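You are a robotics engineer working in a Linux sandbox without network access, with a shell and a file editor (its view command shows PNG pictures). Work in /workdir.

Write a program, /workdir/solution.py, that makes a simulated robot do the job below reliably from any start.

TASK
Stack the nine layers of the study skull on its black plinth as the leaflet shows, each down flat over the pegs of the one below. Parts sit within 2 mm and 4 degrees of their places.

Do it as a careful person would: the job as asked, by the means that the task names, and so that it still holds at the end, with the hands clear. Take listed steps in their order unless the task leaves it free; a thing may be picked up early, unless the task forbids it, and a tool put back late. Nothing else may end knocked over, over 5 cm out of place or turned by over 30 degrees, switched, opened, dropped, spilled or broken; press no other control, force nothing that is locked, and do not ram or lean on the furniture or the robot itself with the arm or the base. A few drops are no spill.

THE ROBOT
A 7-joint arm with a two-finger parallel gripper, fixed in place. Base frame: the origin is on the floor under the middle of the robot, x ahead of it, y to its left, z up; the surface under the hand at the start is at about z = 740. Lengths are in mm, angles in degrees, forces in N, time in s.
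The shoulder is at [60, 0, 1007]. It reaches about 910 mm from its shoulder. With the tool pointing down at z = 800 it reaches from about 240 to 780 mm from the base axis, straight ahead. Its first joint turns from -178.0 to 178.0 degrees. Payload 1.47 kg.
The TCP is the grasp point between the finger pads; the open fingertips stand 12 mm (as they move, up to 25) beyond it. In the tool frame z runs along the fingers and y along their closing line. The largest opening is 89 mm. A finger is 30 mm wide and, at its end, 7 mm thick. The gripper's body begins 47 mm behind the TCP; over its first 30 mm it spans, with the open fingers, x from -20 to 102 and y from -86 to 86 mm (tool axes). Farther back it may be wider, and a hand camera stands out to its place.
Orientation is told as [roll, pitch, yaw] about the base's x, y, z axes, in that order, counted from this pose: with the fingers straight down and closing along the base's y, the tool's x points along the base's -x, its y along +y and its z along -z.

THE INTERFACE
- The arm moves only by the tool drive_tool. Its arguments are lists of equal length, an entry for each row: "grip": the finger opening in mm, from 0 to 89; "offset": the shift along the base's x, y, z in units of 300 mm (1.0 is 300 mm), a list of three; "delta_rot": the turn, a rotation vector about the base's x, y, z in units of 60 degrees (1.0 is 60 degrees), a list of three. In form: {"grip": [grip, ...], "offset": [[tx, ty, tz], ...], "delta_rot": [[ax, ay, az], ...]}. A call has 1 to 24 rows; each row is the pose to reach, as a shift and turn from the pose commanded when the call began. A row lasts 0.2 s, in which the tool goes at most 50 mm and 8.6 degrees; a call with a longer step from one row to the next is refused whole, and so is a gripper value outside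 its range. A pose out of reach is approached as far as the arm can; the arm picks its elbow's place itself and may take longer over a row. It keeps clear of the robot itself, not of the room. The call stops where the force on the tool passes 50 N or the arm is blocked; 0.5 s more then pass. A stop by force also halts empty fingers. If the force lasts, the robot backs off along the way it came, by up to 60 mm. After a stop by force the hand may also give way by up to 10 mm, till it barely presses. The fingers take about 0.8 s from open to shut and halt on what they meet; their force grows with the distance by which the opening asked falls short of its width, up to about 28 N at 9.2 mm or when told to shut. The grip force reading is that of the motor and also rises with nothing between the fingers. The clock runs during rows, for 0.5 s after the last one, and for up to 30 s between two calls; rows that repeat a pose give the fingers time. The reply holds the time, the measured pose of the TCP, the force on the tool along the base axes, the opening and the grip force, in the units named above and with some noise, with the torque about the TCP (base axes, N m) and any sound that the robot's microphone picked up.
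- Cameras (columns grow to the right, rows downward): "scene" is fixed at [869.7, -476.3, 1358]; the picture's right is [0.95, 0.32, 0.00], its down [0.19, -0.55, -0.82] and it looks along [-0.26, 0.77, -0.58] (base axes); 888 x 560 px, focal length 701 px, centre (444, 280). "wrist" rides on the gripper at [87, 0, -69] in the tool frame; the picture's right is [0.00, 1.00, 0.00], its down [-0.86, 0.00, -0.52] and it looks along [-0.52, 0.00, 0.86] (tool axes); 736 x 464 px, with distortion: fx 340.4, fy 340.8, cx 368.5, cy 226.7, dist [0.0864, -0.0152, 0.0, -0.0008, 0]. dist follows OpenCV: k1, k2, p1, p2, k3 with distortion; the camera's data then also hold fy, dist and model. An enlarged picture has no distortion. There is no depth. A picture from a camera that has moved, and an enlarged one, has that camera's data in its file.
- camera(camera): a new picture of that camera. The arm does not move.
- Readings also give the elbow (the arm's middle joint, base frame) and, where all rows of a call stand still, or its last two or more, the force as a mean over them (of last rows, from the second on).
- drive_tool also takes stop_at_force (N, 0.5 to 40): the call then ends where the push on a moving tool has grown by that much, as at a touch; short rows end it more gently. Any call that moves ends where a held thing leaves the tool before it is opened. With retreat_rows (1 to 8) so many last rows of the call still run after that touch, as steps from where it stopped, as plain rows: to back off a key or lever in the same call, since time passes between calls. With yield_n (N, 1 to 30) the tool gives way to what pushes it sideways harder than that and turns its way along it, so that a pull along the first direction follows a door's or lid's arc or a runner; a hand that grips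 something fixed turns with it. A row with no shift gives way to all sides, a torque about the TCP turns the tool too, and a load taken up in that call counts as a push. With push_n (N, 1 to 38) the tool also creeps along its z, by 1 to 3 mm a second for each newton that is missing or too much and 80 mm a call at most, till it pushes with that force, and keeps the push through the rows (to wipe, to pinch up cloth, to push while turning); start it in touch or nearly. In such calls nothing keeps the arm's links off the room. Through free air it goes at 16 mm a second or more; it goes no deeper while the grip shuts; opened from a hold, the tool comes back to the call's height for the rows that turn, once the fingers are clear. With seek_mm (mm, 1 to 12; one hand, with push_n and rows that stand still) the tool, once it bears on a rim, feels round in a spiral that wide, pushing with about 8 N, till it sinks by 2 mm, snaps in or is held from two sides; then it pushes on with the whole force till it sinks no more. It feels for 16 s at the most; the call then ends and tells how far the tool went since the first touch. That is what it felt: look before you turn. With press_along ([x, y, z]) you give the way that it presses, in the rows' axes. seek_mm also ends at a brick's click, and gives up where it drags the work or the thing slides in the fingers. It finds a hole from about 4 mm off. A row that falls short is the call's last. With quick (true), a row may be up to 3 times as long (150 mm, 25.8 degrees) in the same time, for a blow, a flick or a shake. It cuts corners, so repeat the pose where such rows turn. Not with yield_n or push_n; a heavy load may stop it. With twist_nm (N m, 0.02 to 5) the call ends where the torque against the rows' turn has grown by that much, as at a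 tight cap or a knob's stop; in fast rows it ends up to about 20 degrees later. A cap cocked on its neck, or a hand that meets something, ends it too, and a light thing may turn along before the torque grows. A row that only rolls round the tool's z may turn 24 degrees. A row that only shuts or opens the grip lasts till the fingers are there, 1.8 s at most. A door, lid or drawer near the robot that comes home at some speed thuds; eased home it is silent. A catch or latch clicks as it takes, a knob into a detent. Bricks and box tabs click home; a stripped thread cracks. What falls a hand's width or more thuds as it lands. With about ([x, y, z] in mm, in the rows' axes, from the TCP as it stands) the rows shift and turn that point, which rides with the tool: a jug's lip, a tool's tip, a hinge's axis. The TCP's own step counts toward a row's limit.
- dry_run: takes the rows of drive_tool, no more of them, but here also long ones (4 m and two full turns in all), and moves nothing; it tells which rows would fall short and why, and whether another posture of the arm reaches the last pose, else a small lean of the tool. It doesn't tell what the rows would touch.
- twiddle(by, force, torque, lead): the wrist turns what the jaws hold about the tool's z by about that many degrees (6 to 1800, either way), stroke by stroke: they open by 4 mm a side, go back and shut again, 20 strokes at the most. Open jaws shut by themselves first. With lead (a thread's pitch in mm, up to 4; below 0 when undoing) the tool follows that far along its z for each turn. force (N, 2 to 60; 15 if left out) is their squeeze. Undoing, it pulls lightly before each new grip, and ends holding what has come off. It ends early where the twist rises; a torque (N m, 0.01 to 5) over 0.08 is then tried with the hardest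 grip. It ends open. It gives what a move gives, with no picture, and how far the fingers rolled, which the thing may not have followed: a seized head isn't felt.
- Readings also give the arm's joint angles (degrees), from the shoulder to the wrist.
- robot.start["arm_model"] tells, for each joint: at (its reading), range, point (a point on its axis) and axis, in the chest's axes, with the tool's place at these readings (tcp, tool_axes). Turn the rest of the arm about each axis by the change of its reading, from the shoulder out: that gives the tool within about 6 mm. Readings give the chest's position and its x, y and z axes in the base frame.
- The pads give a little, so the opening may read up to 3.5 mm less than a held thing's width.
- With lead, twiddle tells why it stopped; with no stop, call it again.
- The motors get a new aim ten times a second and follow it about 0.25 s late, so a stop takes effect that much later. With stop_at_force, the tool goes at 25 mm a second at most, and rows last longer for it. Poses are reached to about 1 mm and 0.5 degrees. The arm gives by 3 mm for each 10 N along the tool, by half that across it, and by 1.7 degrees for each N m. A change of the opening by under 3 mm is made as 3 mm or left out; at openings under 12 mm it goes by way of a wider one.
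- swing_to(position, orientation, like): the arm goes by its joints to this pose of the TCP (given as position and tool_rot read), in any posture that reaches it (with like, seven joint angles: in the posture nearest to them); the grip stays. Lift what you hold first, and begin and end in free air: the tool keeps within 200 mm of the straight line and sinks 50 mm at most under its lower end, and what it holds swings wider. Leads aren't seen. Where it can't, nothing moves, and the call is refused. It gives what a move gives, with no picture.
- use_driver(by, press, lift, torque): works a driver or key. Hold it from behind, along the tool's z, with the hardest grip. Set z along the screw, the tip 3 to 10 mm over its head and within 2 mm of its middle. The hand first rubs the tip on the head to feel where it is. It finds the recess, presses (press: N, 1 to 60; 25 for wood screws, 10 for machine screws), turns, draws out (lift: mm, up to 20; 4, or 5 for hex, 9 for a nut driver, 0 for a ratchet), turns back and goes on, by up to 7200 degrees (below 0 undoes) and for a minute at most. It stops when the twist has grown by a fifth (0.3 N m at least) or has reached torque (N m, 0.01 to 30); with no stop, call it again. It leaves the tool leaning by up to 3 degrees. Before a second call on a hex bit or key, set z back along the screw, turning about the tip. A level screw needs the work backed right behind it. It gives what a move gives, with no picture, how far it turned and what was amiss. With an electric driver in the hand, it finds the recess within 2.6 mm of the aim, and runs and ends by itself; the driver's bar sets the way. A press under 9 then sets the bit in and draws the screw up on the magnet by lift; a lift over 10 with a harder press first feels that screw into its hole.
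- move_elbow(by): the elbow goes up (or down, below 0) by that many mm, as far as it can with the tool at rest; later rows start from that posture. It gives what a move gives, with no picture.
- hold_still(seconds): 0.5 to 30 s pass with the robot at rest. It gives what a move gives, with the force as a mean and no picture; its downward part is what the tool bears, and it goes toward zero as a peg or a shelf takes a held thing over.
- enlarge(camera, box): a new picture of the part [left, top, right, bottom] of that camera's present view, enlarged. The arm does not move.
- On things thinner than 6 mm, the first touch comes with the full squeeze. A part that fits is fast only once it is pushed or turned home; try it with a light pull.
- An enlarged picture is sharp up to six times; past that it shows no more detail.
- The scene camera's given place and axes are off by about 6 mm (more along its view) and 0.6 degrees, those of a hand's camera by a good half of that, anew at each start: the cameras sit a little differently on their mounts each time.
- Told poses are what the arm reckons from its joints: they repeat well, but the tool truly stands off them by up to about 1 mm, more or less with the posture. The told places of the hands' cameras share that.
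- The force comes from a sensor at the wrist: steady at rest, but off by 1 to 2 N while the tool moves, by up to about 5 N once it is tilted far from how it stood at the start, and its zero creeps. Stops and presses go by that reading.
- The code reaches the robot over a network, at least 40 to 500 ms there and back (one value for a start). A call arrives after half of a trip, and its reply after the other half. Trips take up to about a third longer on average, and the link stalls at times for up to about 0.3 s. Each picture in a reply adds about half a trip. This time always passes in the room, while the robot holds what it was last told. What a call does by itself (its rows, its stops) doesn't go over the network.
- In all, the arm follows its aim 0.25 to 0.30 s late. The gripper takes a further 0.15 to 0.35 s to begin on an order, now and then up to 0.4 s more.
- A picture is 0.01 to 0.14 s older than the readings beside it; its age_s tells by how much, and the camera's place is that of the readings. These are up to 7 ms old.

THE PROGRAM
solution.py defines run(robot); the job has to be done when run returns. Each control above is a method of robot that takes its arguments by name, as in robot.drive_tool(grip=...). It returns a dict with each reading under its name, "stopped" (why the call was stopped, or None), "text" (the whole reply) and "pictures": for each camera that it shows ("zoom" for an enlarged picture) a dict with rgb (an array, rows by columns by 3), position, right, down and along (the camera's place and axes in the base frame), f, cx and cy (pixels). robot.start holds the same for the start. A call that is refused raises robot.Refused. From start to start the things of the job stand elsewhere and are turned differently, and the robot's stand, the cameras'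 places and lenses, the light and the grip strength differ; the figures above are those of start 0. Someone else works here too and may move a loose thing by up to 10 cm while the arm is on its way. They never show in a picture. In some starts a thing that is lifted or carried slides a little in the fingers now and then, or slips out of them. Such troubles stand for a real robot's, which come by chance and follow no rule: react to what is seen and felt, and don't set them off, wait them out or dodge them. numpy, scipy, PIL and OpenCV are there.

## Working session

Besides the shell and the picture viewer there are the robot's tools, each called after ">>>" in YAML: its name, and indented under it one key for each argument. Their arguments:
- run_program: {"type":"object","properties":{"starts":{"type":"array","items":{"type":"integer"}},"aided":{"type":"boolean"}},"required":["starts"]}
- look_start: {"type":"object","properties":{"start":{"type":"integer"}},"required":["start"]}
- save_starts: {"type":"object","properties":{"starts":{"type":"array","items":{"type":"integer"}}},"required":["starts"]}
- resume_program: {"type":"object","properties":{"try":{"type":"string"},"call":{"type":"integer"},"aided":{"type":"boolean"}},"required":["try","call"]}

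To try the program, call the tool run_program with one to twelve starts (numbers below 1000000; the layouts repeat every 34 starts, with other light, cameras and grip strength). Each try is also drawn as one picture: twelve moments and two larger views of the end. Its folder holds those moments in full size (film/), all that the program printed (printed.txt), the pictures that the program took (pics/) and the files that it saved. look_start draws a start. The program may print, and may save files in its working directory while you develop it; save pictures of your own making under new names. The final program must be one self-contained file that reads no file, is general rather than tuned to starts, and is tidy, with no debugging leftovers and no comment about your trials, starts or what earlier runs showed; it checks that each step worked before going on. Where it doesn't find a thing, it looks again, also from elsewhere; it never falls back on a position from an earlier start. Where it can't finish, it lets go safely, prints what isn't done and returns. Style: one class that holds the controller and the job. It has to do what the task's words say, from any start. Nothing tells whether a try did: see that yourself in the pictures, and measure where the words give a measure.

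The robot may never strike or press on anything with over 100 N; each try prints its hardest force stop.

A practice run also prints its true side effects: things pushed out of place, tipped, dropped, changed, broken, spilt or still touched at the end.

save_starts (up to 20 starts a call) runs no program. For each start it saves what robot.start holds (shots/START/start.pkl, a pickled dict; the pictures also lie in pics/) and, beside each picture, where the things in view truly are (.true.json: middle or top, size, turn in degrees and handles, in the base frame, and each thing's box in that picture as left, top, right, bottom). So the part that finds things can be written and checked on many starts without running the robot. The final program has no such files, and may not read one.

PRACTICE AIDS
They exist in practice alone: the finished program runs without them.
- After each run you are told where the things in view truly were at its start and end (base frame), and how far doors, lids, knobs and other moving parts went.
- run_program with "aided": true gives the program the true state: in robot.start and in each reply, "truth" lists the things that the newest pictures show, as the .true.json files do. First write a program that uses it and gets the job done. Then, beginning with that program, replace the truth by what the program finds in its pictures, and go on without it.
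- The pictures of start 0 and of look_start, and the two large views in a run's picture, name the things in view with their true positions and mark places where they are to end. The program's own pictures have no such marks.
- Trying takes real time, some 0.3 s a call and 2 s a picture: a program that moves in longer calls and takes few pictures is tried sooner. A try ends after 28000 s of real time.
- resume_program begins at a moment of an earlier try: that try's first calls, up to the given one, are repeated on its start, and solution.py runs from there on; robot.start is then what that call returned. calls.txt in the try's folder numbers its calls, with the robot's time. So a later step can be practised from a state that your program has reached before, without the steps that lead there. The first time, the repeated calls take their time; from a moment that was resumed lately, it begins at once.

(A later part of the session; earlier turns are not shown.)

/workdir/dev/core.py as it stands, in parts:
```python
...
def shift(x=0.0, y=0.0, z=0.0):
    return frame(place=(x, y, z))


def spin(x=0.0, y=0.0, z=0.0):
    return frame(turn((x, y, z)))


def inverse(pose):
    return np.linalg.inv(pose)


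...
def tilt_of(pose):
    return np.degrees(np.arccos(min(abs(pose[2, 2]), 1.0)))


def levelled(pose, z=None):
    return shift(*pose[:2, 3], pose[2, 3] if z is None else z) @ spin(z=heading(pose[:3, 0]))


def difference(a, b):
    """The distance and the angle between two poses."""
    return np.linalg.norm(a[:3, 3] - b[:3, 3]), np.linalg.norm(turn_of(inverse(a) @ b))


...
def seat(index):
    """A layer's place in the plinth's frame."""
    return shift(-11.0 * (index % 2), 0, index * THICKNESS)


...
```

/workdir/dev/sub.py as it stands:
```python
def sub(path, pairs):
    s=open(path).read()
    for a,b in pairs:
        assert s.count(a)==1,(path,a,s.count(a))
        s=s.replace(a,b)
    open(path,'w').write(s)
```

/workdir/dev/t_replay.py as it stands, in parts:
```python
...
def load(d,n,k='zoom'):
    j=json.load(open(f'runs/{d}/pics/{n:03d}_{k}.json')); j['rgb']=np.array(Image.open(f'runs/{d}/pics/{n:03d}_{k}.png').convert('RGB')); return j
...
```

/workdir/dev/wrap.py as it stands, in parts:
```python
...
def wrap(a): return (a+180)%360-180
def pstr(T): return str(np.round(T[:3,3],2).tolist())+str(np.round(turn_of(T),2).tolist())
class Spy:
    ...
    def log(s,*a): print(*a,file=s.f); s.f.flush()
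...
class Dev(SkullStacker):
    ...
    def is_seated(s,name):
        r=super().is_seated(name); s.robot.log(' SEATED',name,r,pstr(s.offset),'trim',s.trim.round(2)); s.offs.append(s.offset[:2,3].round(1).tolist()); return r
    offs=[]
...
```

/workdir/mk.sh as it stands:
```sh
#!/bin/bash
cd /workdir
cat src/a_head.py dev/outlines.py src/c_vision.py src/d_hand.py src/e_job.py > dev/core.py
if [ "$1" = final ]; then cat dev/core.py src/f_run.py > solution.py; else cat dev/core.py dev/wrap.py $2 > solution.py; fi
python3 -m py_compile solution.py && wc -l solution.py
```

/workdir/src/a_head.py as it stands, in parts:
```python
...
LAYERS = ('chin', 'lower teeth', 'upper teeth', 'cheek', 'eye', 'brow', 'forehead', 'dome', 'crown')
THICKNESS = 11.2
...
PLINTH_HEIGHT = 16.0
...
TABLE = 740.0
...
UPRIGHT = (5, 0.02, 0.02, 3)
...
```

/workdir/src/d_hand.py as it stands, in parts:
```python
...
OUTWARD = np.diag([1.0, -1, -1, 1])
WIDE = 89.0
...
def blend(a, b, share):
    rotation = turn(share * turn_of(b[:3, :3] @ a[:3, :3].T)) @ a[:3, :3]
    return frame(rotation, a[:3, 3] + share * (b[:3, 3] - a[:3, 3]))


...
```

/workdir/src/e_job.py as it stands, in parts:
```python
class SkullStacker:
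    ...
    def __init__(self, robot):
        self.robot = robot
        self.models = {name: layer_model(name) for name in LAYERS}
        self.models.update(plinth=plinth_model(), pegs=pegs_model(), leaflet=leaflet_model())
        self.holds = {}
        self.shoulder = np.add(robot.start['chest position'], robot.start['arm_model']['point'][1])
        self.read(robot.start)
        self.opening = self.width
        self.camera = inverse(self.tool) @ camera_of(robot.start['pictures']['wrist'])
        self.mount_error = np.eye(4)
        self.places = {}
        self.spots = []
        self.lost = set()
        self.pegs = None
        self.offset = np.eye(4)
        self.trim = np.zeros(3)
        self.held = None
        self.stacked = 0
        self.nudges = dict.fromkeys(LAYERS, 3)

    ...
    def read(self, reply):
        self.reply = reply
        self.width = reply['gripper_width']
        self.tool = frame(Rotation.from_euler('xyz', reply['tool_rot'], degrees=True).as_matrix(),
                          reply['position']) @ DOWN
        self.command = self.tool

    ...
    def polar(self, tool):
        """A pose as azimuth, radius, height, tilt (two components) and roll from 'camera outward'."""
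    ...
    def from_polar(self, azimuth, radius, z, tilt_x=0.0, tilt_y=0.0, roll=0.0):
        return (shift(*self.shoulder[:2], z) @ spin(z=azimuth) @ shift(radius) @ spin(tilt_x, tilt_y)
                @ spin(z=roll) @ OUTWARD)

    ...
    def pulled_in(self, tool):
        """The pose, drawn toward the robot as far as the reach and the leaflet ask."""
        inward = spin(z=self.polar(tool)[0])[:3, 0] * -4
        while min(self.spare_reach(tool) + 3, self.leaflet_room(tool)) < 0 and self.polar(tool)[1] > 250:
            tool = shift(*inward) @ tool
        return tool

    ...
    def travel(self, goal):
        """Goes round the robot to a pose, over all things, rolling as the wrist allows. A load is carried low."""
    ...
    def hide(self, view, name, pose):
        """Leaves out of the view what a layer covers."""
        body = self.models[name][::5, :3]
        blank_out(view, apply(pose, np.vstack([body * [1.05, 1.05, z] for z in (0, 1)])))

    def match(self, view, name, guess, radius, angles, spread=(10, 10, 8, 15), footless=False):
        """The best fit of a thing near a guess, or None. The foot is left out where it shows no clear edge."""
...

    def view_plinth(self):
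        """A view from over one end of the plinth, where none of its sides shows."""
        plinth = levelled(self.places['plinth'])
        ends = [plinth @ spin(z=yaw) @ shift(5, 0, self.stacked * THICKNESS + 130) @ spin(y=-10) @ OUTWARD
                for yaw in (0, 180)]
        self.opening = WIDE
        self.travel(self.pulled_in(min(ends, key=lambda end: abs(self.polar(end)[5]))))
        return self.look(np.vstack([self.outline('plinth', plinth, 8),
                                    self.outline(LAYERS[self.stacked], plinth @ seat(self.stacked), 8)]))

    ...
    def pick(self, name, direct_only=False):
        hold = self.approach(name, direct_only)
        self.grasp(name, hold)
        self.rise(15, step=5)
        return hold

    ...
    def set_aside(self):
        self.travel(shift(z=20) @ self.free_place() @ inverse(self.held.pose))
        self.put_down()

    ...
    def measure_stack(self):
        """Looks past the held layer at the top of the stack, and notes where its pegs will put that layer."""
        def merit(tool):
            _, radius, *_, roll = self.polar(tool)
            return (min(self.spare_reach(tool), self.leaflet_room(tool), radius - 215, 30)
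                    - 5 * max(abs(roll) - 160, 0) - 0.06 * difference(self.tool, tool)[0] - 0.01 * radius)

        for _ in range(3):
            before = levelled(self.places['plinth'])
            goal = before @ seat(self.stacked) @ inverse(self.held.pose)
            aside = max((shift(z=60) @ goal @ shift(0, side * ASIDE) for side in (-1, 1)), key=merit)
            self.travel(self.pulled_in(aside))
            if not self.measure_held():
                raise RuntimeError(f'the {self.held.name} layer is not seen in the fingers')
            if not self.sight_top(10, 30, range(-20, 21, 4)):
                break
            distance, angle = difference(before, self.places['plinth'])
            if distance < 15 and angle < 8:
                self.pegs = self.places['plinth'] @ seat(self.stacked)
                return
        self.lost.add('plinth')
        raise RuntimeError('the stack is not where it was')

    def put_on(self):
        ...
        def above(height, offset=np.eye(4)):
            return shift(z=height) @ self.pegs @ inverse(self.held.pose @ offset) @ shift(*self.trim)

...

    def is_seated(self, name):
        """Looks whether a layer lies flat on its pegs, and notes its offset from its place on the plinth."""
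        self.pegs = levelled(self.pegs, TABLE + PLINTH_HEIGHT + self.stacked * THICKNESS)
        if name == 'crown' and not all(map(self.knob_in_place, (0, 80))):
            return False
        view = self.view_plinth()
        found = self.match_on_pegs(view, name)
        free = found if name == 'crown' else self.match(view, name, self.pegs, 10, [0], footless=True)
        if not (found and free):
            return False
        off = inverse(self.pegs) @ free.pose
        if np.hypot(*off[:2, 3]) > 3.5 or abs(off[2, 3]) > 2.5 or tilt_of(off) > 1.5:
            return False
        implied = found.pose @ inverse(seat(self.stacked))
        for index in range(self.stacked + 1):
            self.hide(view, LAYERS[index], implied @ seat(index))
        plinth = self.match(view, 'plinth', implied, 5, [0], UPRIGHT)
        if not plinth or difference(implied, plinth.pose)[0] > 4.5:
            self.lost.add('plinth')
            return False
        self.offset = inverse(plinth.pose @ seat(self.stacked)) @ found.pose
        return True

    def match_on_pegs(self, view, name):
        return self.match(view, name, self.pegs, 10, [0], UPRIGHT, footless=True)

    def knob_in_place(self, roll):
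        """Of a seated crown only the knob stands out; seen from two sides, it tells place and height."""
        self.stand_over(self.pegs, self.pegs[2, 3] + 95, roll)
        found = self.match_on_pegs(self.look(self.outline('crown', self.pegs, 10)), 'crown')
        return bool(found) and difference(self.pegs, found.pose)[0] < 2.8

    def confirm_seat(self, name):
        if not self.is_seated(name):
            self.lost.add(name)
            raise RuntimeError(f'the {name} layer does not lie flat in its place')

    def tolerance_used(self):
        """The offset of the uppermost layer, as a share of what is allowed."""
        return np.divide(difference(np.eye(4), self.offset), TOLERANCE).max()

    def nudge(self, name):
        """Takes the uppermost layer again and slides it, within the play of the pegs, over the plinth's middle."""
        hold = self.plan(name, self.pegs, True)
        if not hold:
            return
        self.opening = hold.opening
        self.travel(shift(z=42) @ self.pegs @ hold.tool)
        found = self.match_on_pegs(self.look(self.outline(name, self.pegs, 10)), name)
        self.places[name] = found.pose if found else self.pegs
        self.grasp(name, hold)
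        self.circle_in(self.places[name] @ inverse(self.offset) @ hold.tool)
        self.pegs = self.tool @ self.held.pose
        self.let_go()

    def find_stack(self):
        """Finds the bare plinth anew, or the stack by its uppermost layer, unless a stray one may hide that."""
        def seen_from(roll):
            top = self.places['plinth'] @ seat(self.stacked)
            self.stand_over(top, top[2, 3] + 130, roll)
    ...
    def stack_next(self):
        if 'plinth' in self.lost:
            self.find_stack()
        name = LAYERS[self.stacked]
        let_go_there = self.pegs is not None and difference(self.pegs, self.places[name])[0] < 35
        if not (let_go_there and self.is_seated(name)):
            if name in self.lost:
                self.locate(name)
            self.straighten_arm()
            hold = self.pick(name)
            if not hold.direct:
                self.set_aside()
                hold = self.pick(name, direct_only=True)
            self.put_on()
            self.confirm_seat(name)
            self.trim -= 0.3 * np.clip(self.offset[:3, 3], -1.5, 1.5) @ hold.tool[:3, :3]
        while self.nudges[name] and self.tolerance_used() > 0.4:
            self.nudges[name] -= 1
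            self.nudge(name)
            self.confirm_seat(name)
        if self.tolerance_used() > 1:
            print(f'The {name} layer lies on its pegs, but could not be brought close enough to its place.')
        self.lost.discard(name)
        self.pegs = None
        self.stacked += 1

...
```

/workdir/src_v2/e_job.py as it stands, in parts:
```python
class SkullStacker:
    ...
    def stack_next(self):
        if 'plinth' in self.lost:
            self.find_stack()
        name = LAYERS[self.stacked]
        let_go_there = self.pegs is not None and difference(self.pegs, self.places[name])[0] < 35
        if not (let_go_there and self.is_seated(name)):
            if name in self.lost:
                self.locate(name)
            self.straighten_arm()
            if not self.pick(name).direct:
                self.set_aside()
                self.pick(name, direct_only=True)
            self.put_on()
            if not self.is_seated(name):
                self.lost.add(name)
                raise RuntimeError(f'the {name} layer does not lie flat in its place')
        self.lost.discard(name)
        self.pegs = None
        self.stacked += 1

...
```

```bash
cd /workdir && cp -r src src_v9 && cat > /tmp/e.py <<'EOF'
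import sys; sys.path.insert(0,'dev')
from sub import sub
s=open('src/e_job.py').read()
a=s.index("    def is_seated(self, name):"); b=s.index("    def confirm_seat(self, name):")
s=s[:a]+'''    def match_on_pegs(self, view, name):
        return self.match(view, name, self.pegs, 10, [0], UPRIGHT, footless=True)

    def seen_offset(self, view, name):
        """A layer's offset from its place on the plinth, or None unless it is seen flat on its pegs."""
        found = self.match_on_pegs(view, name)
        free = found if name == 'crown' else self.match(view, name, self.pegs, 10, [0], footless=True)
        if not (found and free):
            return None
        off = inverse(self.pegs) @ free.pose
        if np.hypot(*off[:2, 3]) > 3.2 or abs(off[2, 3]) > 2.5 or tilt_of(off) > 1.5:
            return None
        implied = found.pose @ inverse(seat(self.stacked))
        for index in range(self.stacked + 1):
            self.hide(view, LAYERS[index], implied @ seat(index))
        plinth = self.match(view, 'plinth', implied, 5, [0], UPRIGHT)
        if not plinth or difference(implied, plinth.pose)[0] > 4.5:
            self.lost.add('plinth')
            return None
        return inverse(plinth.pose @ seat(self.stacked)) @ found.pose

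    def is_seated(self, name):
        """Looks whether a layer lies flat on its pegs, and notes its offset.

        Of a seated crown only the knob stands out; it is at the right height if the views from both ends agree.
        """
        self.pegs = levelled(self.pegs, TABLE + PLINTH_HEIGHT + self.stacked * THICKNESS)
        first = self.seen_offset(self.view_plinth(), name)
        second = self.seen_offset(self.view_plinth(other_end=True), name) if name == 'crown' else first
        if first is None or second is None or difference(first, second)[0] > 2.3:
            return False
        self.offset = blend(first, second, 0.5)
        self.places['plinth'] = self.pegs @ inverse(seat(self.stacked))
        return True

'''+s[b:]
open('src/e_job.py','w').write(s)
sub('src/e_job.py',[
('''        self.trim = np.zeros(3)
''',''),
(''' @ shift(*self.trim)''',''),
('''            self.trim -= 0.3 * np.clip(self.offset[:3, 3], -1.5, 1.5) @ hold.tool[:3, :3]
''',''),
('''            hold = self.pick(name)
            if not hold.direct:
                self.set_aside()
                hold = self.pick(name, direct_only=True)
''','''            if not self.pick(name).direct:
                self.set_aside()
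                self.pick(name, direct_only=True)
'''),
('''    def view_plinth(self):
''','''    def view_plinth(self, other_end=False):
'''),
('''        ends = [plinth @ spin(z=yaw) @ shift(5, 0, self.stacked * THICKNESS + 130) @ spin(y=-10) @ OUTWARD
                for yaw in (0, 180)]
        self.opening = WIDE
        self.travel(self.pulled_in(min(ends, key=lambda end: abs(self.polar(end)[5]))))
''','''        over_end = shift(5, 0, self.stacked * THICKNESS + 130) @ spin(y=-10) @ OUTWARD
        ends = [self.polar(plinth @ spin(z=yaw) @ over_end) for yaw in (0, 180)]
        *place, roll = sorted(ends, key=lambda end: abs(end[5]))[other_end]
        self.opening = WIDE
        self.travel(self.pulled_in(self.from_polar(*place, np.clip(roll, -155, 155))))
'''),
('''                self.pegs = self.places['plinth'] @ seat(self.stacked)
''','''                self.pegs = blend(before, self.places['plinth'], 0.5 if max(distance, angle) < 3 else 1)
                self.pegs = self.pegs @ seat(self.stacked)
'''),
])
sub('src/e_job.py',[('''                self.pegs = blend(before, self.places['plinth'], 0.5 if max(distance, angle) < 3 else 1)
                self.pegs = self.pegs @ seat(self.stacked)
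''','''                unmoved = distance < 3.5 and angle < 1.5
                self.pegs = blend(before, self.places['plinth'], 0.5 if unmoved else 1) @ seat(self.stacked)
''')])
sub('dev/wrap.py',[(",'trim',s.trim.round(2)",""),
('''    offs=[]
''','''    offs=[]
    def seen_offset(s,view,name):
        o=super().seen_offset(view,name)
        if name=='crown': s.robot.log(' ENDVIEW',o is None or pstr(o),s.polar(s.tool).round()); s.offs.append('?' if o is None else tuple(o[:2,3].round(1).tolist()))
        return o
''')])
EOF
python3 /tmp/e.py && ./mk.sh && python3 - <<'EOF'
import glob,json,numpy as np
out=[]
for s in range(34):
    for f in glob.glob(f'/workdir/shots/{s}/**/*scene*.true.json',recursive=True)[:1]:
        t=json.load(open(f)); t=t['things'] if isinstance(t,dict) else t
        for x in t:
            if 'plinth' in x['name']:
                c=np.array(x['centre'][:2])-[60,0]; out.append((s,int(np.hypot(*c)),int((x['yaw']-90-np.degrees(np.arctan2(c[1],c[0]))+180)%360-180)))
print(sorted(out,key=lambda o:o[1]))
EOF
```

```text
1328 solution.py
[(29, 343, 18), (12, 377, -138), (11, 420, -155), (6, 427, -166), (17, 447, -66), (23, 450, -169), (8, 463, -151), (9, 479, 107), (14, 481, -157), (27, 482, 21), (7, 484, -168), (26, 495, -165), (4, 496, 161), (3, 513, -78), (13, 513, 36), (28, 517, -174), (31, 519, 34), (10, 523, 37), (32, 529, -69), (22, 531, 6), (20, 541, -158), (15, 550, 3), (30, 593, 23), (25, 600, -164), (18, 601, 167), (1, 603, 12), (2, 614, 160), (24, 616, -167), (16, 617, 100), (33, 622, 27), (0, 630, -160), (19, 634, 178), (21, 634, 11), (5, 644, -12)]
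```

>>> run_program:
  starts: [267,243,257,259,253,232]
  aided: true

```text
start 267: the program ran to its end; ended at 781 s after 383 calls; force stops 0; side effects: none; picture: runs/055_start267/film.png
truly, at the start (base frame, mm): skull plinth middle [390.0, -94.0, 751.0], turned 92.0 degrees; chin layer middle [319.0, -256.0, 757.0], turned 96.0 degrees; lower teeth layer middle [594.0, 104.0, 757.0], turned 16.0 degrees; upper teeth layer middle [550.0, -389.0, 757.0], turned 8.0 degrees; cheek layer middle [523.0, -255.0, 757.0], turned -89.0 degrees; eye layer middle [323.0, 69.0, 757.0], turned 121.0 degrees; brow layer middle [349.0, -408.0, 757.0], turned -110.0 degrees; forehead layer middle [527.0, 266.0, 757.0], turned 165.0 degrees; dome layer middle [306.0, 217.0, 756.0], turned -90.0 degrees; crown layer middle [339.0, 309.0, 754.0], turned -65.0 degrees; skull board middle [427.0, 157.0, 744.0], turned -90.0 degrees; yellow t-shirt middle [532.0, 484.0, 775.0], its own corners (two of the hem, then the upper outer ends) [[507.0, 544.0, 741.0], [554.0, 493.0, 741.0], [520.0, 381.0, 742.0], [492.0, 460.0, 741.0]], the middle of its top edge [511.0, 468.0, 817.0], 17% lying open; skull leaflet middle [783.0, -72.0, 873.0], turned -86.0 degrees
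truly, at the end (base frame, mm): skull plinth middle [389.0, -95.0, 751.0], turned 92.0 degrees; chin layer middle [390.0, -95.0, 765.0], turned 92.0 degrees; lower teeth layer middle [382.0, -96.0, 776.0], turned 92.0 degrees; upper teeth layer middle [378.0, -96.0, 787.0], turned 92.0 degrees; cheek layer middle [373.0, -97.0, 799.0], turned 92.0 degrees; eye layer middle [370.0, -97.0, 810.0], turned 92.0 degrees; brow layer middle [371.0, -97.0, 821.0], turned 92.0 degrees; forehead layer middle [367.0, -97.0, 832.0], turned 92.0 degrees; dome layer middle [371.0, -96.0, 842.0], turned 92.0 degrees; crown layer middle [377.0, -96.0, 860.0], turned 92.0 degrees; layer board middle [435.0, -315.0, 744.0], turned -89.0 degrees; skull board middle [428.0, 157.0, 744.0], turned -90.0 degrees
Trouble: the lower teeth layer has slipped out of the fingers.
Trouble: the forehead layer has slipped out of the fingers.
Trouble: the dome layer has slipped out of the fingers.
All nine layers are stacked.
END err [(0.7,0,0),(1.1,0,0),(0.8,0,0),(1.4,0,0),(1.1,0,0),(1.1,0,0),(1.4,0,0),(0.6,0,0),(1.2,0,0)]
real 1248 calls 383 clock 780.9 offsets [[-0.3,0.0],[-0.5,-0.6],[0.1,0.8],'N',[0.2,-0.6],[-0.4,0.3],[-0.2,-1.4],'N',[0.2,-0.1],[-0.2,-0.3],[-0.2,-0.8],'N',[0.1,0.0],[0.3,-0.9],'N',[-0.3,-1.1],'N',[-0.3,-0.1],(-0.8,-0.9),(-1.4,-0.5),[-1.1,-0.7],'N',(-0.2,-0.2),(-0.8,0.2),[-0.5,-0.0]]

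start 243: the program ran to its end; ended at 759 s after 334 calls; force stops 0; side effects: none; picture: runs/055_start243/film.png
truly, at the start (base frame, mm): skull plinth middle [632.0, 298.0, 751.0], turned 105.0 degrees; chin layer middle [638.0, 57.0, 757.0], turned -45.0 degrees; lower teeth layer middle [507.0, 433.0, 757.0], turned -48.0 degrees; upper teeth layer middle [893.0, 111.0, 757.0], turned -91.0 degrees; cheek layer middle [763.0, 182.0, 757.0], turned -45.0 degrees; eye layer middle [381.0, 301.0, 757.0], turned 142.0 degrees; brow layer middle [779.0, -16.0, 757.0], turned 97.0 degrees; forehead layer middle [481.0, 592.0, 757.0], turned -1.0 degrees; dome layer middle [310.0, 541.0, 753.0], turned -119.0 degrees; crown layer middle [338.0, 413.0, 762.0], turned 60.0 degrees; skull board middle [404.0, 420.0, 744.0], turned -48.0 degrees; skull leaflet middle [795.0, 470.0, 873.0], turned -47.0 degrees; layer board middle [742.0, 78.0, 744.0], turned -45.0 degrees
truly, at the end (base frame, mm): skull plinth middle [632.0, 298.0, 751.0], turned 105.0 degrees; chin layer middle [633.0, 298.0, 765.0], turned 105.0 degrees; lower teeth layer middle [626.0, 297.0, 776.0], turned 105.0 degrees; upper teeth layer middle [621.0, 295.0, 787.0], turned 105.0 degrees; cheek layer middle [616.0, 294.0, 799.0], turned 105.0 degrees; eye layer middle [613.0, 293.0, 810.0], turned 105.0 degrees; brow layer middle [614.0, 293.0, 821.0], turned 105.0 degrees; forehead layer middle [611.0, 293.0, 832.0], turned 105.0 degrees; dome layer middle [614.0, 294.0, 842.0], turned 105.0 degrees; crown layer middle [621.0, 295.0, 860.0], turned 105.0 degrees; skull leaflet middle [795.0, 470.0, 873.0], turned -47.0 degrees; skull board middle [404.0, 420.0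, 744.0], turned -48.0 degrees; layer board middle [742.0, 78.0, 744.0], turned -45.0 degrees
Trouble: the cheek layer has slipped out of the fingers.
Trouble: the forehead layer has slipped out of the fingers.
Trouble: the dome layer has slipped out of the fingers.
Trouble: the dome layer has slipped out of the fingers.
All nine layers are stacked.
END err [(0.7,0,0),(0.6,0,0),(0.2,0,0),(0.6,0,0),(0.8,0,0),(0.7,0,0),(0.6,0,0),(0.8,0,0),(0.4,0,0)]
real 999 calls 334 clock 758.2 offsets [[-0.4,0.3],[-0.3,-0.1],[0.1,0.2],[-0.5,0.5],[0.3,-1.0],'N',[-0.1,-0.2],[-0.0,0.5],[0.0,-0.4],[0.6,-0.0],(0.2,-0.1),(-0.2,-0.1),[-0.0,-0.1]]

start 257: the program ran to its end; ended at 620 s after 302 calls; force stops 0; side effects: none; picture: runs/055_start257/film.png
truly, at the start (base frame, mm): skull plinth middle [626.0, 287.0, 751.0], turned -65.0 degrees; chin layer middle [638.0, 57.0, 757.0], turned -45.0 degrees; lower teeth layer middle [524.0, 448.0, 757.0], turned -30.0 degrees; upper teeth layer middle [877.0, 82.0, 757.0], turned 163.0 degrees; cheek layer middle [763.0, 182.0, 757.0], turned -45.0 degrees; eye layer middle [393.0, 276.0, 757.0], turned 131.0 degrees; brow layer middle [744.0, -33.0, 757.0], turned -150.0 degrees; forehead layer middle [505.0, 592.0, 754.0], turned -46.0 degrees; dome layer middle [268.0, 377.0, 756.0], turned 98.0 degrees; crown layer middle [329.0, 499.0, 762.0], turned -69.0 degrees; skull board middle [397.0, 410.0, 744.0], turned -47.0 degrees
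truly, at the end (base frame, mm): skull plinth middle [627.0, 287.0, 751.0], turned -65.0 degrees; chin layer middle [625.0, 287.0, 765.0], turned -65.0 degrees; lower teeth layer middle [632.0, 290.0, 776.0], turned -65.0 degrees; upper teeth layer middle [636.0, 292.0, 787.0], turned -65.0 degrees; cheek layer middle [641.0, 294.0, 799.0], turned -65.0 degrees; eye layer middle [643.0, 296.0, 810.0], turned -65.0 degrees; brow layer middle [643.0, 295.0, 821.0], turned -65.0 degrees; forehead layer middle [646.0, 296.0, 832.0], turned -65.0 degrees; dome layer middle [643.0, 295.0, 842.0], turned -65.0 degrees; crown layer middle [637.0, 292.0, 860.0], turned -65.0 degrees; skull leaflet middle [842.0, 413.0, 873.0], turned -43.0 degrees; skull board middle [397.0, 410.0, 744.0], turned -47.0 degrees; layer board middle [742.0, 78.0, 744.0], turned -45.0 degrees
Trouble: the forehead layer has slipped out of the fingers.
Trouble: the dome layer has slipped out of the fingers.
Trouble: the crown layer has slipped out of the fingers.
All nine layers are stacked.
END err [(0.9,0,0),(0.9,0,0),(1.3,0,0),(0.5,0,0),(1.3,0,0),(0.2,0,0),(0.4,0,0),(0.7,0,0),(0.6,0,0)]
real 836 calls 302 clock 619.3 offsets ['P',[-0.0,0.2],[0.4,-0.2],[-0.8,0.2],'N',[0.3,-0.6],[-0.3,0.3],[-0.4,0.2],[-0.5,-0.5],[0.4,-0.4],[0.7,-0.1],(0.2,0.4),(0.4,0.0),[0.3,0.2]]

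start 259: the program ran to its end; ended at 759 s after 364 calls; force stops 0; side effects: none; picture: runs/055_start259/film.png
truly, at the start (base frame, mm): skull plinth middle [593.0, 344.0, 751.0], turned 134.0 degrees; chin layer middle [611.0, 91.0, 757.0], turned -42.0 degrees; lower teeth layer middle [494.0, 485.0, 757.0], turned -64.0 degrees; upper teeth layer middle [867.0, 163.0, 757.0], turned 176.0 degrees; cheek layer middle [729.0, 221.0, 757.0], turned -42.0 degrees; eye layer middle [365.0, 338.0, 757.0], turned -49.0 degrees; brow layer middle [743.0, 47.0, 757.0], turned 48.0 degrees; forehead layer middle [424.0, 610.0, 757.0], turned 76.0 degrees; dome layer middle [262.0, 404.0, 756.0], turned -49.0 degrees; crown layer middle [238.0, 532.0, 754.0], turned -133.0 degrees
truly, at the end (base frame, mm): skull plinth middle [593.0, 344.0, 751.0], turned 134.0 degrees; chin layer middle [594.0, 345.0, 765.0], turned 134.0 degrees; lower teeth layer middle [588.0, 340.0, 776.0], turned 134.0 degrees; upper teeth layer middle [585.0, 337.0, 787.0], turned 134.0 degrees; cheek layer middle [581.0, 334.0, 799.0], turned 134.0 degrees; eye layer middle [580.0, 332.0, 810.0], turned 134.0 degrees; brow layer middle [580.0, 332.0, 821.0], turned 134.0 degrees; forehead layer middle [578.0, 330.0, 832.0], turned 134.0 degrees; dome layer middle [580.0, 332.0, 842.0], turned 134.0 degrees; crown layer middle [586.0, 337.0, 860.0], turned 134.0 degrees; skull board middle [392.0, 440.0, 744.0], turned -49.0 degrees; skull leaflet middle [817.0, 511.0, 873.0], turned -49.0 degrees; layer board middle [714.0, 116.0, 744.0], turned -42.0 degrees
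All nine layers are stacked.
END err [(0.2,0,0),(0.5,0,0),(0.8,0,0),(1.2,0,0),(1.4,0,0),(0.8,0,0),(0.9,0,0),(0.3,0,0),(1.4,0,0)]
real 1269 calls 364 clock 758.5 offsets [[-0.1,0.2],[-0.2,0.1],[0.3,0.2],[-0.5,0.0],[0.6,-1.1],'N',[-0.1,0.8],'N',[-0.8,0.7],'N',[-0.3,0.1],[0.3,0.0],[-0.3,0.3],[-0.5,-0.7],'N',[-0.9,0.8],'N',[0.2,0.6],(-0.6,-0.5),(-1.1,0.7),[-0.9,0.1],'N',(0.3,-0.7),(0.0,0.5),[0.2,-0.1]]

start 253: the program ran to its end; ended at 626 s after 319 calls; force stops 0; side effects: none; picture: runs/055_start253/film.png
truly, at the start (base frame, mm): skull plinth middle [483.0, 351.0, 751.0], turned 133.0 degrees; chin layer middle [590.0, 139.0, 757.0], turned -43.0 degrees; lower teeth layer middle [437.0, 516.0, 757.0], turned -42.0 degrees; upper teeth layer middle [837.0, 178.0, 757.0], turned 155.0 degrees; cheek layer middle [710.0, 268.0, 757.0], turned -43.0 degrees; eye layer middle [156.0, 522.0, 753.0], turned -40.0 degrees; brow layer middle [673.0, 56.0, 757.0], turned -43.0 degrees; forehead layer middle [383.0, 628.0, 757.0], turned 142.0 degrees; dome layer middle [342.0, 409.0, 756.0], turned -131.0 degrees; crown layer middle [258.0, 481.0, 762.0], turned 143.0 degrees; layer board middle [693.0, 163.0, 744.0], turned -43.0 degrees
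truly, at the end (base frame, mm): skull plinth middle [484.0, 352.0, 751.0], turned 133.0 degrees; chin layer middle [485.0, 354.0, 765.0], turned 133.0 degrees; lower teeth layer middle [479.0, 348.0, 776.0], turned 134.0 degrees; upper teeth layer middle [475.0, 345.0, 787.0], turned 134.0 degrees; cheek layer middle [472.0, 342.0, 799.0], turned 134.0 degrees; eye layer middle [470.0, 339.0, 810.0], turned 133.0 degrees; brow layer middle [471.0, 340.0, 821.0], turned 133.0 degrees; forehead layer middle [468.0, 338.0, 832.0], turned 133.0 degrees; dome layer middle [471.0, 340.0, 842.0], turned 133.0 degrees; crown layer middle [476.0, 345.0, 860.0], turned 133.0 degrees; skull board middle [336.0, 491.0, 744.0], turned -42.0 degrees; skull leaflet middle [727.0, 593.0, 873.0], turned -36.0 degrees; layer board middle [693.0, 163.0, 744.0], turned -43.0 degrees
All nine layers are stacked.
END err [(0.9,0,0),(0.4,0,1),(0.9,0,1),(0.9,0,1),(0.4,0,0),(0.5,0,0),(0.7,0,0),(0.2,0,0),(0.6,0,0)]
real 991 calls 319 clock 625.8 offsets ['P',[-0.3,0.2],[0.6,-0.7],'N',[-0.4,0.5],[-0.6,0.1],[0.6,-0.3],[0.3,0.4],[-0.8,-0.5],'N',[-0.9,0.6],'N',[-0.1,-0.1],[0.6,0.1],[0.6,-0.1],'P',(-0.2,-0.4),(1.0,-0.1),[0.4,-0.2]]

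start 232: the program ran to its end; ended at 726 s after 354 calls; force stops 0; side effects: none; picture: runs/055_start232/film.png
truly, at the start (base frame, mm): skull plinth middle [520.0, 237.0, 751.0], turned -57.0 degrees; chin layer middle [577.0, 65.0, 757.0], turned -45.0 degrees; lower teeth layer middle [489.0, 443.0, 757.0], turned 156.0 degrees; upper teeth layer middle [783.0, 103.0, 757.0], turned -45.0 degrees; cheek layer middle [702.0, 189.0, 757.0], turned -45.0 degrees; eye layer middle [344.0, 315.0, 757.0], turned -128.0 degrees; brow layer middle [658.0, -21.0, 757.0], turned -45.0 degrees; forehead layer middle [361.0, 629.0, 754.0], turned 97.0 degrees; dome layer middle [148.0, 414.0, 754.0], turned 38.0 degrees; crown layer middle [249.0, 445.0, 762.0], turned 139.0 degrees; layer board middle [681.0, 85.0, 744.0], turned -45.0 degrees
truly, at the end (base frame, mm): skull plinth middle [520.0, 237.0, 751.0], turned -57.0 degrees; chin layer middle [518.0, 236.0, 765.0], turned -56.0 degrees; lower teeth layer middle [525.0, 241.0, 776.0], turned -56.0 degrees; upper teeth layer middle [529.0, 243.0, 787.0], turned -56.0 degrees; cheek layer middle [533.0, 246.0, 799.0], turned -56.0 degrees; eye layer middle [535.0, 248.0, 810.0], turned -56.0 degrees; brow layer middle [534.0, 248.0, 821.0], turned -56.0 degrees; forehead layer middle [537.0, 249.0, 832.0], turned -56.0 degrees; dome layer middle [534.0, 247.0, 842.0], turned -56.0 degrees; crown layer middle [529.0, 243.0, 860.0], turned -56.0 degrees; layer board middle [681.0, 85.0, 744.0], turned -45.0 degrees; skull board middle [339.0, 410.0, 744.0], turned -45.0 degrees; skull leaflet middle [801.0, 461.0, 873.0], turned -54.0 degrees
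Trouble: the chin layer has slipped out of the fingers.
Trouble: the eye layer has slipped out of the fingers.
All nine layers are stacked.
END err [(0.6,0,1),(0.7,0,1),(0.5,0,1),(0.5,0,1),(0.9,0,1),(1.3,0,1),(1.0,0,1),(1.2,0,1),(0.6,0,1)]
real 1092 calls 354 clock 725.3 offsets [[-1.1,0.3],'N',[-0.5,-0.2],[-0.1,-0.5],[-0.2,-0.0],[0.4,0.2],[-0.2,1.0],'N',[0.1,-0.8],[1.1,0.2],'N',[0.8,-0.7],'N',[0.1,0.1],[0.2,-0.3],[0.1,0.8],(-0.1,0.0),(1.8,0.1),[0.9,0.0],'N',(-0.4,0.1),(1.2,0.2),[0.4,0.2]]
```

```bash
cd /workdir && cat mk.sh && cat src/a_head.py && cat src/c_vision.py
```

```text
#!/bin/bash
cd /workdir
cat src/a_head.py dev/outlines.py src/c_vision.py src/d_hand.py src/e_job.py > dev/core.py
if [ "$1" = final ]; then cat dev/core.py src/f_run.py > solution.py; else cat dev/core.py dev/wrap.py $2 > solution.py; fi
python3 -m py_compile solution.py && wc -l solution.py
"""Stacks the nine layers of the study skull on its plinth.

The hand camera finds each part by its outline. A layer is taken by its middle bar, measured again in the
fingers, lined up with the pegs below and lowered by feel. Lengths are in mm, angles in degrees, poses are
4 x 4 matrices. A layer's frame lies on its underside, midway between its holes, with x toward the face;
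the plinth's frame lies on its top, midway between its pegs.
"""
from contextlib import suppress
from itertools import product
from types import SimpleNamespace

import cv2
import numpy as np
from scipy import fft
from scipy.optimize import least_squares
from scipy.spatial.transform import Rotation

LAYERS = ('chin', 'lower teeth', 'upper teeth', 'cheek', 'eye', 'brow', 'forehead', 'dome', 'crown')
THICKNESS = 11.2
PEG_HEIGHT = 7.0
KNOB = -2.1
PLINTH_HEIGHT = 16.0
BOARD_HEIGHT = 8.0
TABLE = 740.0
LEAFLET_LEAN = 30.0
ASIDE = 115.0
TOLERANCE = (2.0, 4.0)
TROUBLES_PER_LAYER = 10
UPRIGHT = (5, 0.02, 0.02, 3)
ALL_ROUND = range(0, 360, 5)

# Outlines in tenths of a mm, with the material on their left: 'top' on the upper face, 'foot' on the
# underside, 'brim' where the upper face meets a sloping side. All but dome and crown are mirrored in y.


# ---- Geometry

def turn(vector):
    return cv2.Rodrigues(np.radians(np.asarray(vector, float)))[0]


def turn_of(matrix):
    return Rotation.from_matrix(matrix[:3, :3]).as_rotvec(degrees=True)


def frame(rotation=np.eye(3), place=(0, 0, 0)):
    pose = np.eye(4)
    pose[:3, :3], pose[:3, 3] = rotation, place
    return pose


def shift(x=0.0, y=0.0, z=0.0):
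    return frame(place=(x, y, z))


def spin(x=0.0, y=0.0, z=0.0):
    return frame(turn((x, y, z)))


def inverse(pose):
    return np.linalg.inv(pose)


def apply(pose, points):
    return np.asarray(points) @ pose[:3, :3].T + pose[:3, 3]


def heading(vector):
    return np.degrees(np.arctan2(vector[1], vector[0]))


def tilt_of(pose):
    return np.degrees(np.arccos(min(abs(pose[2, 2]), 1.0)))


def levelled(pose, z=None):
    return shift(*pose[:2, 3], pose[2, 3] if z is None else z) @ spin(z=heading(pose[:3, 0]))


def difference(a, b):
    """The distance and the angle between two poses."""
    return np.linalg.norm(a[:3, 3] - b[:3, 3]), np.linalg.norm(turn_of(inverse(a) @ b))


def corners(*spans):
    return np.array(list(product(*spans)), float)


def box_distance(points, low, high):
    """The distance of the nearest point from a box; below zero inside it."""
    out = np.maximum(np.subtract(low, points), np.subtract(points, high))
    return (np.linalg.norm(np.maximum(out, 0), axis=-1) + np.minimum(out.max(-1), 0)).min()


def faces(plane, point):
    """Whether a point sees the upper side of a plane, and not at a grazing angle."""
    local = apply(inverse(plane), point)
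    return local[2] > 0.35 * np.linalg.norm(local)


def touching_planes(points, tilt):
    """Planes of one tilt that rest on the points from all sides, each as a pose at its touch."""
    turns = [spin(z=azimuth) @ spin(y=tilt) for azimuth in np.arange(0, 360, 15 / np.sin(np.radians(tilt)))]
    return [shift(*points[(points @ pose[:3, 2]).argmax()]) @ pose for pose in turns]


# ---- Edge models. A row holds a point (x, y, z), the normal (x, y) toward the darker side, the range of
# the sight line's slope along that normal in which the edge shows, and 1 where it is yellow, not bright.

ALWAYS = (-99, 99)


def trace(line, z, slopes=ALWAYS, yellow=0, gap=1.0):
    line = np.asarray(line, float)
    run = np.r_[0, np.cumsum(np.linalg.norm(np.diff(line, axis=0), axis=1))]
    count = max(int(run[-1] / gap), 1)
    marks = (np.arange(count) + 0.5) * run[-1] / count
    behind, points, ahead = (np.c_[np.interp(marks + d, run, line[:, 0]), np.interp(marks + d, run, line[:, 1])]
                             for d in (-0.5, 0, 0.5))
    along = (ahead - behind) / np.linalg.norm(ahead - behind, axis=1)[:, None]
    return np.c_[points, np.full(count, z), along[:, 1], -along[:, 0], np.tile([*slopes, yellow], (count, 1))]


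def ring(x, z, radius, slopes=ALWAYS, yellow=0, count=24):
    """A disc's edge, or with a radius below zero a hole's."""
    angles = np.arange(count) * 2 * np.pi / count
    out = np.c_[np.cos(angles), np.sin(angles)]
    return np.c_[[x, 0] + abs(radius) * out, np.full(count, z), np.sign(radius) * out,
                 np.tile([*slopes, yellow], (count, 1))]


def rectangle(back, front, half):
    return [(back, -half), (front, -half), (front, half), (back, half), (back, -half)]


def peg(x, z, radius=3.0):
    return np.vstack([ring(x, z, radius, (-99, 0), 1), ring(x, z + 2, radius, (-0.1, 0.1), 1, 48)])


def pegs_of(name):
    return () if name == 'crown' else (-7, 29) if LAYERS.index(name) % 2 else (-30, 8)


def layer_model(name):
    foot_shows = {'forehead': 0.05, 'dome': 0.3, 'crown': 0.8}
    rows = []
    for kind, text in OUTLINES[name].items():
        z, slopes = {'top': (THICKNESS, ALWAYS), 'brim': (THICKNESS, (0.55, 99)),
                     'foot': (0.3 * (name == 'crown'), (-99, foot_shows.get(name)))}[kind]
        for piece in text.split(';'):
            line = np.array([pair.split(',') for pair in piece.split()], float) / 10
            rows.append(trace(line, z, slopes))
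            if name not in ('dome', 'crown'):
                rows.append(trace(line[::-1] * [1, -1], z, slopes))
    if name == 'crown':
        rows += [ring(KNOB, z, 6.85, (-0.06, 0.06), 1, 96) for z in (19, 21, 23, 25)]
        rows += [ring(KNOB, 26, 6.7, (0.1, 0.4), 1, 48), ring(KNOB, 29.3, 5.5, (0.5, 99), 1, 48)]
    else:
        holes = (-19, 19) if LAYERS.index(name) % 2 else (-18, 18)
        rows += [ring(x, THICKNESS, -3.3) for x in holes] + [peg(x, THICKNESS) for x in pegs_of(name)]
    return np.vstack(rows)


def pegs_model():
    """What is yellow on the plinth: its pegs, which look slimmer on black, and its label."""
    return np.vstack([peg(-18, 0, 2.6), peg(18, 0, 2.6), trace(rectangle(78.65, 93.6, 35.55), -0.2, yellow=1)])


def plinth_model():
    body = rectangle(-80.85, 94.8, 54.85)[::-1]
    return np.vstack([trace(body, -1, (-99, -0.08), gap=2), trace(body, 1 - PLINTH_HEIGHT, (0.15, 99), gap=2),
                      pegs_model()])


def leaflet_model():
    """The sheet's border, in a frame at the middle of its foot with x up the sheet."""
    return trace(rectangle(10, 307, 210), 0, gap=5)


def marks_of(name, model):
    """The edges by which a thing is searched for, in a few level planes."""
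    if name == 'leaflet':
        back = np.tan(np.radians(LEAFLET_LEAN))
        rows = [trace([(9 * back, 210), (9 * back, -210)], 9, gap=5)]
        rows += [trace([(266 * back, -210), (266 * back, 210)], 266, gap=5)]
        rows += [trace([(z * back + 8 * side, 210 * side), (z * back - 8 * side, 210 * side)], z)
                 for z in (40, 90, 140, 190, 240) for side in (-1, 1)]
        return np.vstack(rows)
    marks = model[(model[:, 5] < -9) & ((model[:, 7] == 0) | (model[:, 6] > 9))]
    return np.vstack([marks, ring(KNOB, 23, 6.9, yellow=1, count=60)]) if name == 'crown' else marks


def all_headings(name, poses):
    """The crown is so nearly round that a search can't tell its heading; it is tried in all."""
    angles = range(0, 360, 30) if name == 'crown' else [0]
    return [pose @ shift(-3.5) @ spin(z=angle) @ shift(3.5) for pose in poses for angle in angles]


def seat(index):
    """A layer's place in the plinth's frame."""
    return shift(-11.0 * (index % 2), 0, index * THICKNESS)


# ---- Pictures

def make_view(picture, camera):
    rgb = cv2.GaussianBlur(picture['rgb'].astype(np.float32), (0, 0), 0.8)
    red, green, blue = cv2.split(rgb)
    shades = [1.2 * red + 0.3 * green - 0.5 * blue, 255 * (red - blue) / (red + 25)]
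    slopes = np.dstack([cv2.Sobel(s, cv2.CV_32F, dx, 1 - dx, scale=1 / 8) for s in shades for dx in (1, 0)])
    free = np.zeros(rgb.shape[:2], np.uint8)
    free[4:-4, 4:-4] = 1
    return SimpleNamespace(camera=camera, f=picture['f'], centre=np.array([picture['cx'], picture['cy']]),
                           shades=shades, slopes=slopes, free=free)


def camera_of(picture):
    left, _, right = np.linalg.svd(np.array([picture['right'], picture['down'], picture['along']]).T)
    return frame(left @ right, picture['position'])


def project(view, points):
    """The pixels of points, and the size of a pixel there."""
    local = (points - view.camera[:3, 3]) @ view.camera[:3, :3]
    size = np.maximum(local[..., 2], 1.0) / view.f
    return local[..., :2] / size[..., None] + view.centre, size


def sample(image, pixels, mode=cv2.INTER_LINEAR):
    pixels = np.asarray(pixels, np.float32)
    if pixels.ndim == 2:
        return cv2.remap(image, pixels[None], None, mode)[0]
    return cv2.remap(image, pixels, None, mode)


def blank_out(view, points):
    """Leaves out of the view what a convex body with these corners hides."""
    pixels = np.clip(project(view, points)[0], -20000, 20000).astype(np.int32)
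    cv2.fillConvexPoly(view.free, cv2.convexHull(pixels), 0)


def find_edges(view, model, pose, reach):
    """Looks across the model's visible edges. Each edge found is a plane through the camera."""
    eye = apply(inverse(pose), view.camera[:3, 3])
    ray = model[:, :3] - eye
    slope = (ray[:, :2] * model[:, 3:5]).sum(1) / np.maximum(-ray[:, 2], 1e-3)
    facing = (slope >= model[:, 5]) & (slope <= model[:, 6])
    points = apply(pose, model[:, :3])
    pixels, size = project(view, points)
    seen = facing & (sample(view.free, pixels, cv2.INTER_NEAREST) > 0)
    if seen.sum() < 20:
        return None
    rows, points, pixels, size = model[seen], points[seen], pixels[seen], size[seen]
    along = project(view, points + 0.1 * np.c_[-rows[:, 4], rows[:, 3]] @ pose[:3, :2].T)[0] - pixels
    normal = np.c_[-along[:, 1], along[:, 0]] / (np.linalg.norm(along, axis=1)[:, None] + 1e-9)
    half = int(np.clip(reach / np.median(size), 3, 60))
    steps = np.arange(-half - 1, half + 2)
    line = pixels[:, None] + steps[None, :, None] * normal[:, None]
    rise = sample(view.slopes, line)
    rise = np.where(rows[:, 7, None, None] > 0, rise[..., 2:], rise[..., :2])
    fall = -(rise * normal[:, None]).sum(2)
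    skew = np.abs(rise[..., 0] * normal[:, None, 1] - rise[..., 1] * normal[:, None, 0])[:, 1:-1]
    before, here, after = fall[:, :-2], fall[:, 1:-1], fall[:, 2:]
    peak = (here >= before) & (here > after) & (here > 1.6 * skew)
    peak &= sample(view.free, line[:, 1:-1], cv2.INTER_NEAREST) > 0
    best = (np.where(peak, here, 0) * np.exp(-(steps[1:-1] / half) ** 2)).argmax(1)
    before, here, after, peak = (a[np.arange(len(best)), best] for a in (before, here, after, peak))
    found = peak & (here > max(1.5, 0.1 * np.percentile(here, 75)))
    if found.sum() < 12:
        return None
    offset = best - half + 0.5 * (before - after) / np.minimum(before - 2 * here + after, -1e-6)
    edge = (pixels + offset[:, None] * normal - view.centre) / view.f
    planes = np.c_[normal, -(normal * edge).sum(1)]
    planes /= np.linalg.norm(planes, axis=1)[:, None]
    return SimpleNamespace(points=rows[found, :3], planes=planes[found], size=size[found],
                           seen=int(seen.sum()), facing=int(facing.sum()))


def fit(view, model, guess, spread, reaches=(8, 4, 2, 1, 0.8)):
    """Moves the model onto the view's edges. spread: how far the guess may be off in place, height, tilt, yaw.

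    The result's support is the share of the visible edges that were met, its score that of all facing ones.
    """
    place, height, tilt, yaw = spread
    prior = 1 / np.array([place, place, height, tilt, tilt, yaw]) ** 2
    pose = guess
    for reach in reaches:
        edges = find_edges(view, model, pose, reach)
        if edges is None:
            return SimpleNamespace(pose=guess, support=0.0, score=0.0)
        planes = edges.planes @ view.camera[:3, :3].T
        for scale in (1.0, 0.6, 0.4, 0.25, 0.25):
            points = apply(pose, edges.points)
            miss = ((points - view.camera[:3, 3]) * planes).sum(1) + 0.15 * edges.size
            width = np.maximum(scale * reach, 0.6 * edges.size)
            weight = 1 / (1 + (miss / width) ** 2) ** 2 / (2 * width) ** 2
            effect = np.c_[planes, np.radians(np.cross(points - pose[:3, 3], planes))]
            drift = np.r_[pose[:3, 3] - guess[:3, 3], turn_of(pose[:3, :3] @ guess[:3, :3].T)]
            step = -np.linalg.solve(effect.T @ (effect * weight[:, None]) + np.diag(prior),
                                    effect.T @ (weight * miss) + prior * drift)
            pose = frame(turn(step[3:]) @ pose[:3, :3], pose[:3, 3] + step[:3])
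    met = np.abs(miss) < np.maximum(0.35, 0.8 * edges.size)
    return SimpleNamespace(pose=pose, support=met.sum() / edges.seen, score=met.sum() / edges.facing,
                           points=edges.points[met], planes=edges.planes[met], size=edges.size[met])


def shows_brass(view, model, pose):
    """Whether a layer's pegs or knob show against its bone, as they do when it lies right side up."""
    inside = model[:, :3] - 1.5 * np.c_[model[:, 3:5], np.zeros(len(model))]
    yellow = sample(view.shades[1], project(view, apply(pose, inside))[0])
    brass = model[:, 7] > 0
    return np.percentile(yellow[brass], 75) - np.median(yellow[~brass]) > 60


def search(view, marks, plane, radius, angles, cell, count):
    """The best poses for a model's marks, shifted within a plane by up to radius and turned by the angles."""
    extent = np.abs(marks[:, :2]).max()
    side = fft.next_fast_len(int(2 * (radius + extent) / cell))
    axis = (np.arange(side) - side // 2) * cell
    x, y = np.meshgrid(axis, axis)
    levels = []
    for z, yellow in np.unique(marks[:, [2, 7]], axis=0):
        pixels, size = project(view, apply(plane, np.dstack([x, y, np.full_like(x, z)])))
        free = cv2.erode(sample(view.free, pixels, cv2.INTER_NEAREST), np.ones((5, 5)))
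        if not free.any():
            continue
        shade = cv2.GaussianBlur(view.shades[int(yellow)], (0, 0), 0.4 * cell / np.median(size[free > 0]))
        rise_y, rise_x = np.gradient(cv2.GaussianBlur(sample(shade, pixels), (0, 0), 0.7))
        fall = -(rise_x + 1j * rise_y) * free
        rows = marks[(marks[:, 2] == z) & (marks[:, 7] == yellow)]
        levels.append((fft.fft2((fall / (np.abs(fall) + 8)).astype(np.complex64)),
                       (rows[:, 0] + 1j * rows[:, 1]) / cell, rows[:, 3] + 1j * rows[:, 4]))
    best, best_angle = np.zeros((side, side)), np.zeros((side, side))
    for angle in angles if levels else ():
        rotor, total = np.exp(1j * np.radians(angle)), 0
        for spectrum, points, normals in levels:
            stamp = np.zeros((side, side), np.complex64)
            at = points * rotor
            np.add.at(stamp, (np.rint(at.imag).astype(int), np.rint(at.real).astype(int)), normals * rotor)
            total = total + spectrum * np.conj(fft.fft2(stamp))
        score = fft.ifft2(total).real
        best_angle[score > best] = angle
        best = np.maximum(best, score)
    best[np.hypot(x, y) > radius] = 0
    poses = []
    while len(poses) < count and best.max() > 0:
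        top = np.unravel_index(best.argmax(), best.shape)
        poses.append(plane @ shift(x[top], y[top]) @ spin(z=best_angle[top]))
        best[np.hypot(x - x[top], y - y[top]) < 8 * cell] = 0
    return poses
```

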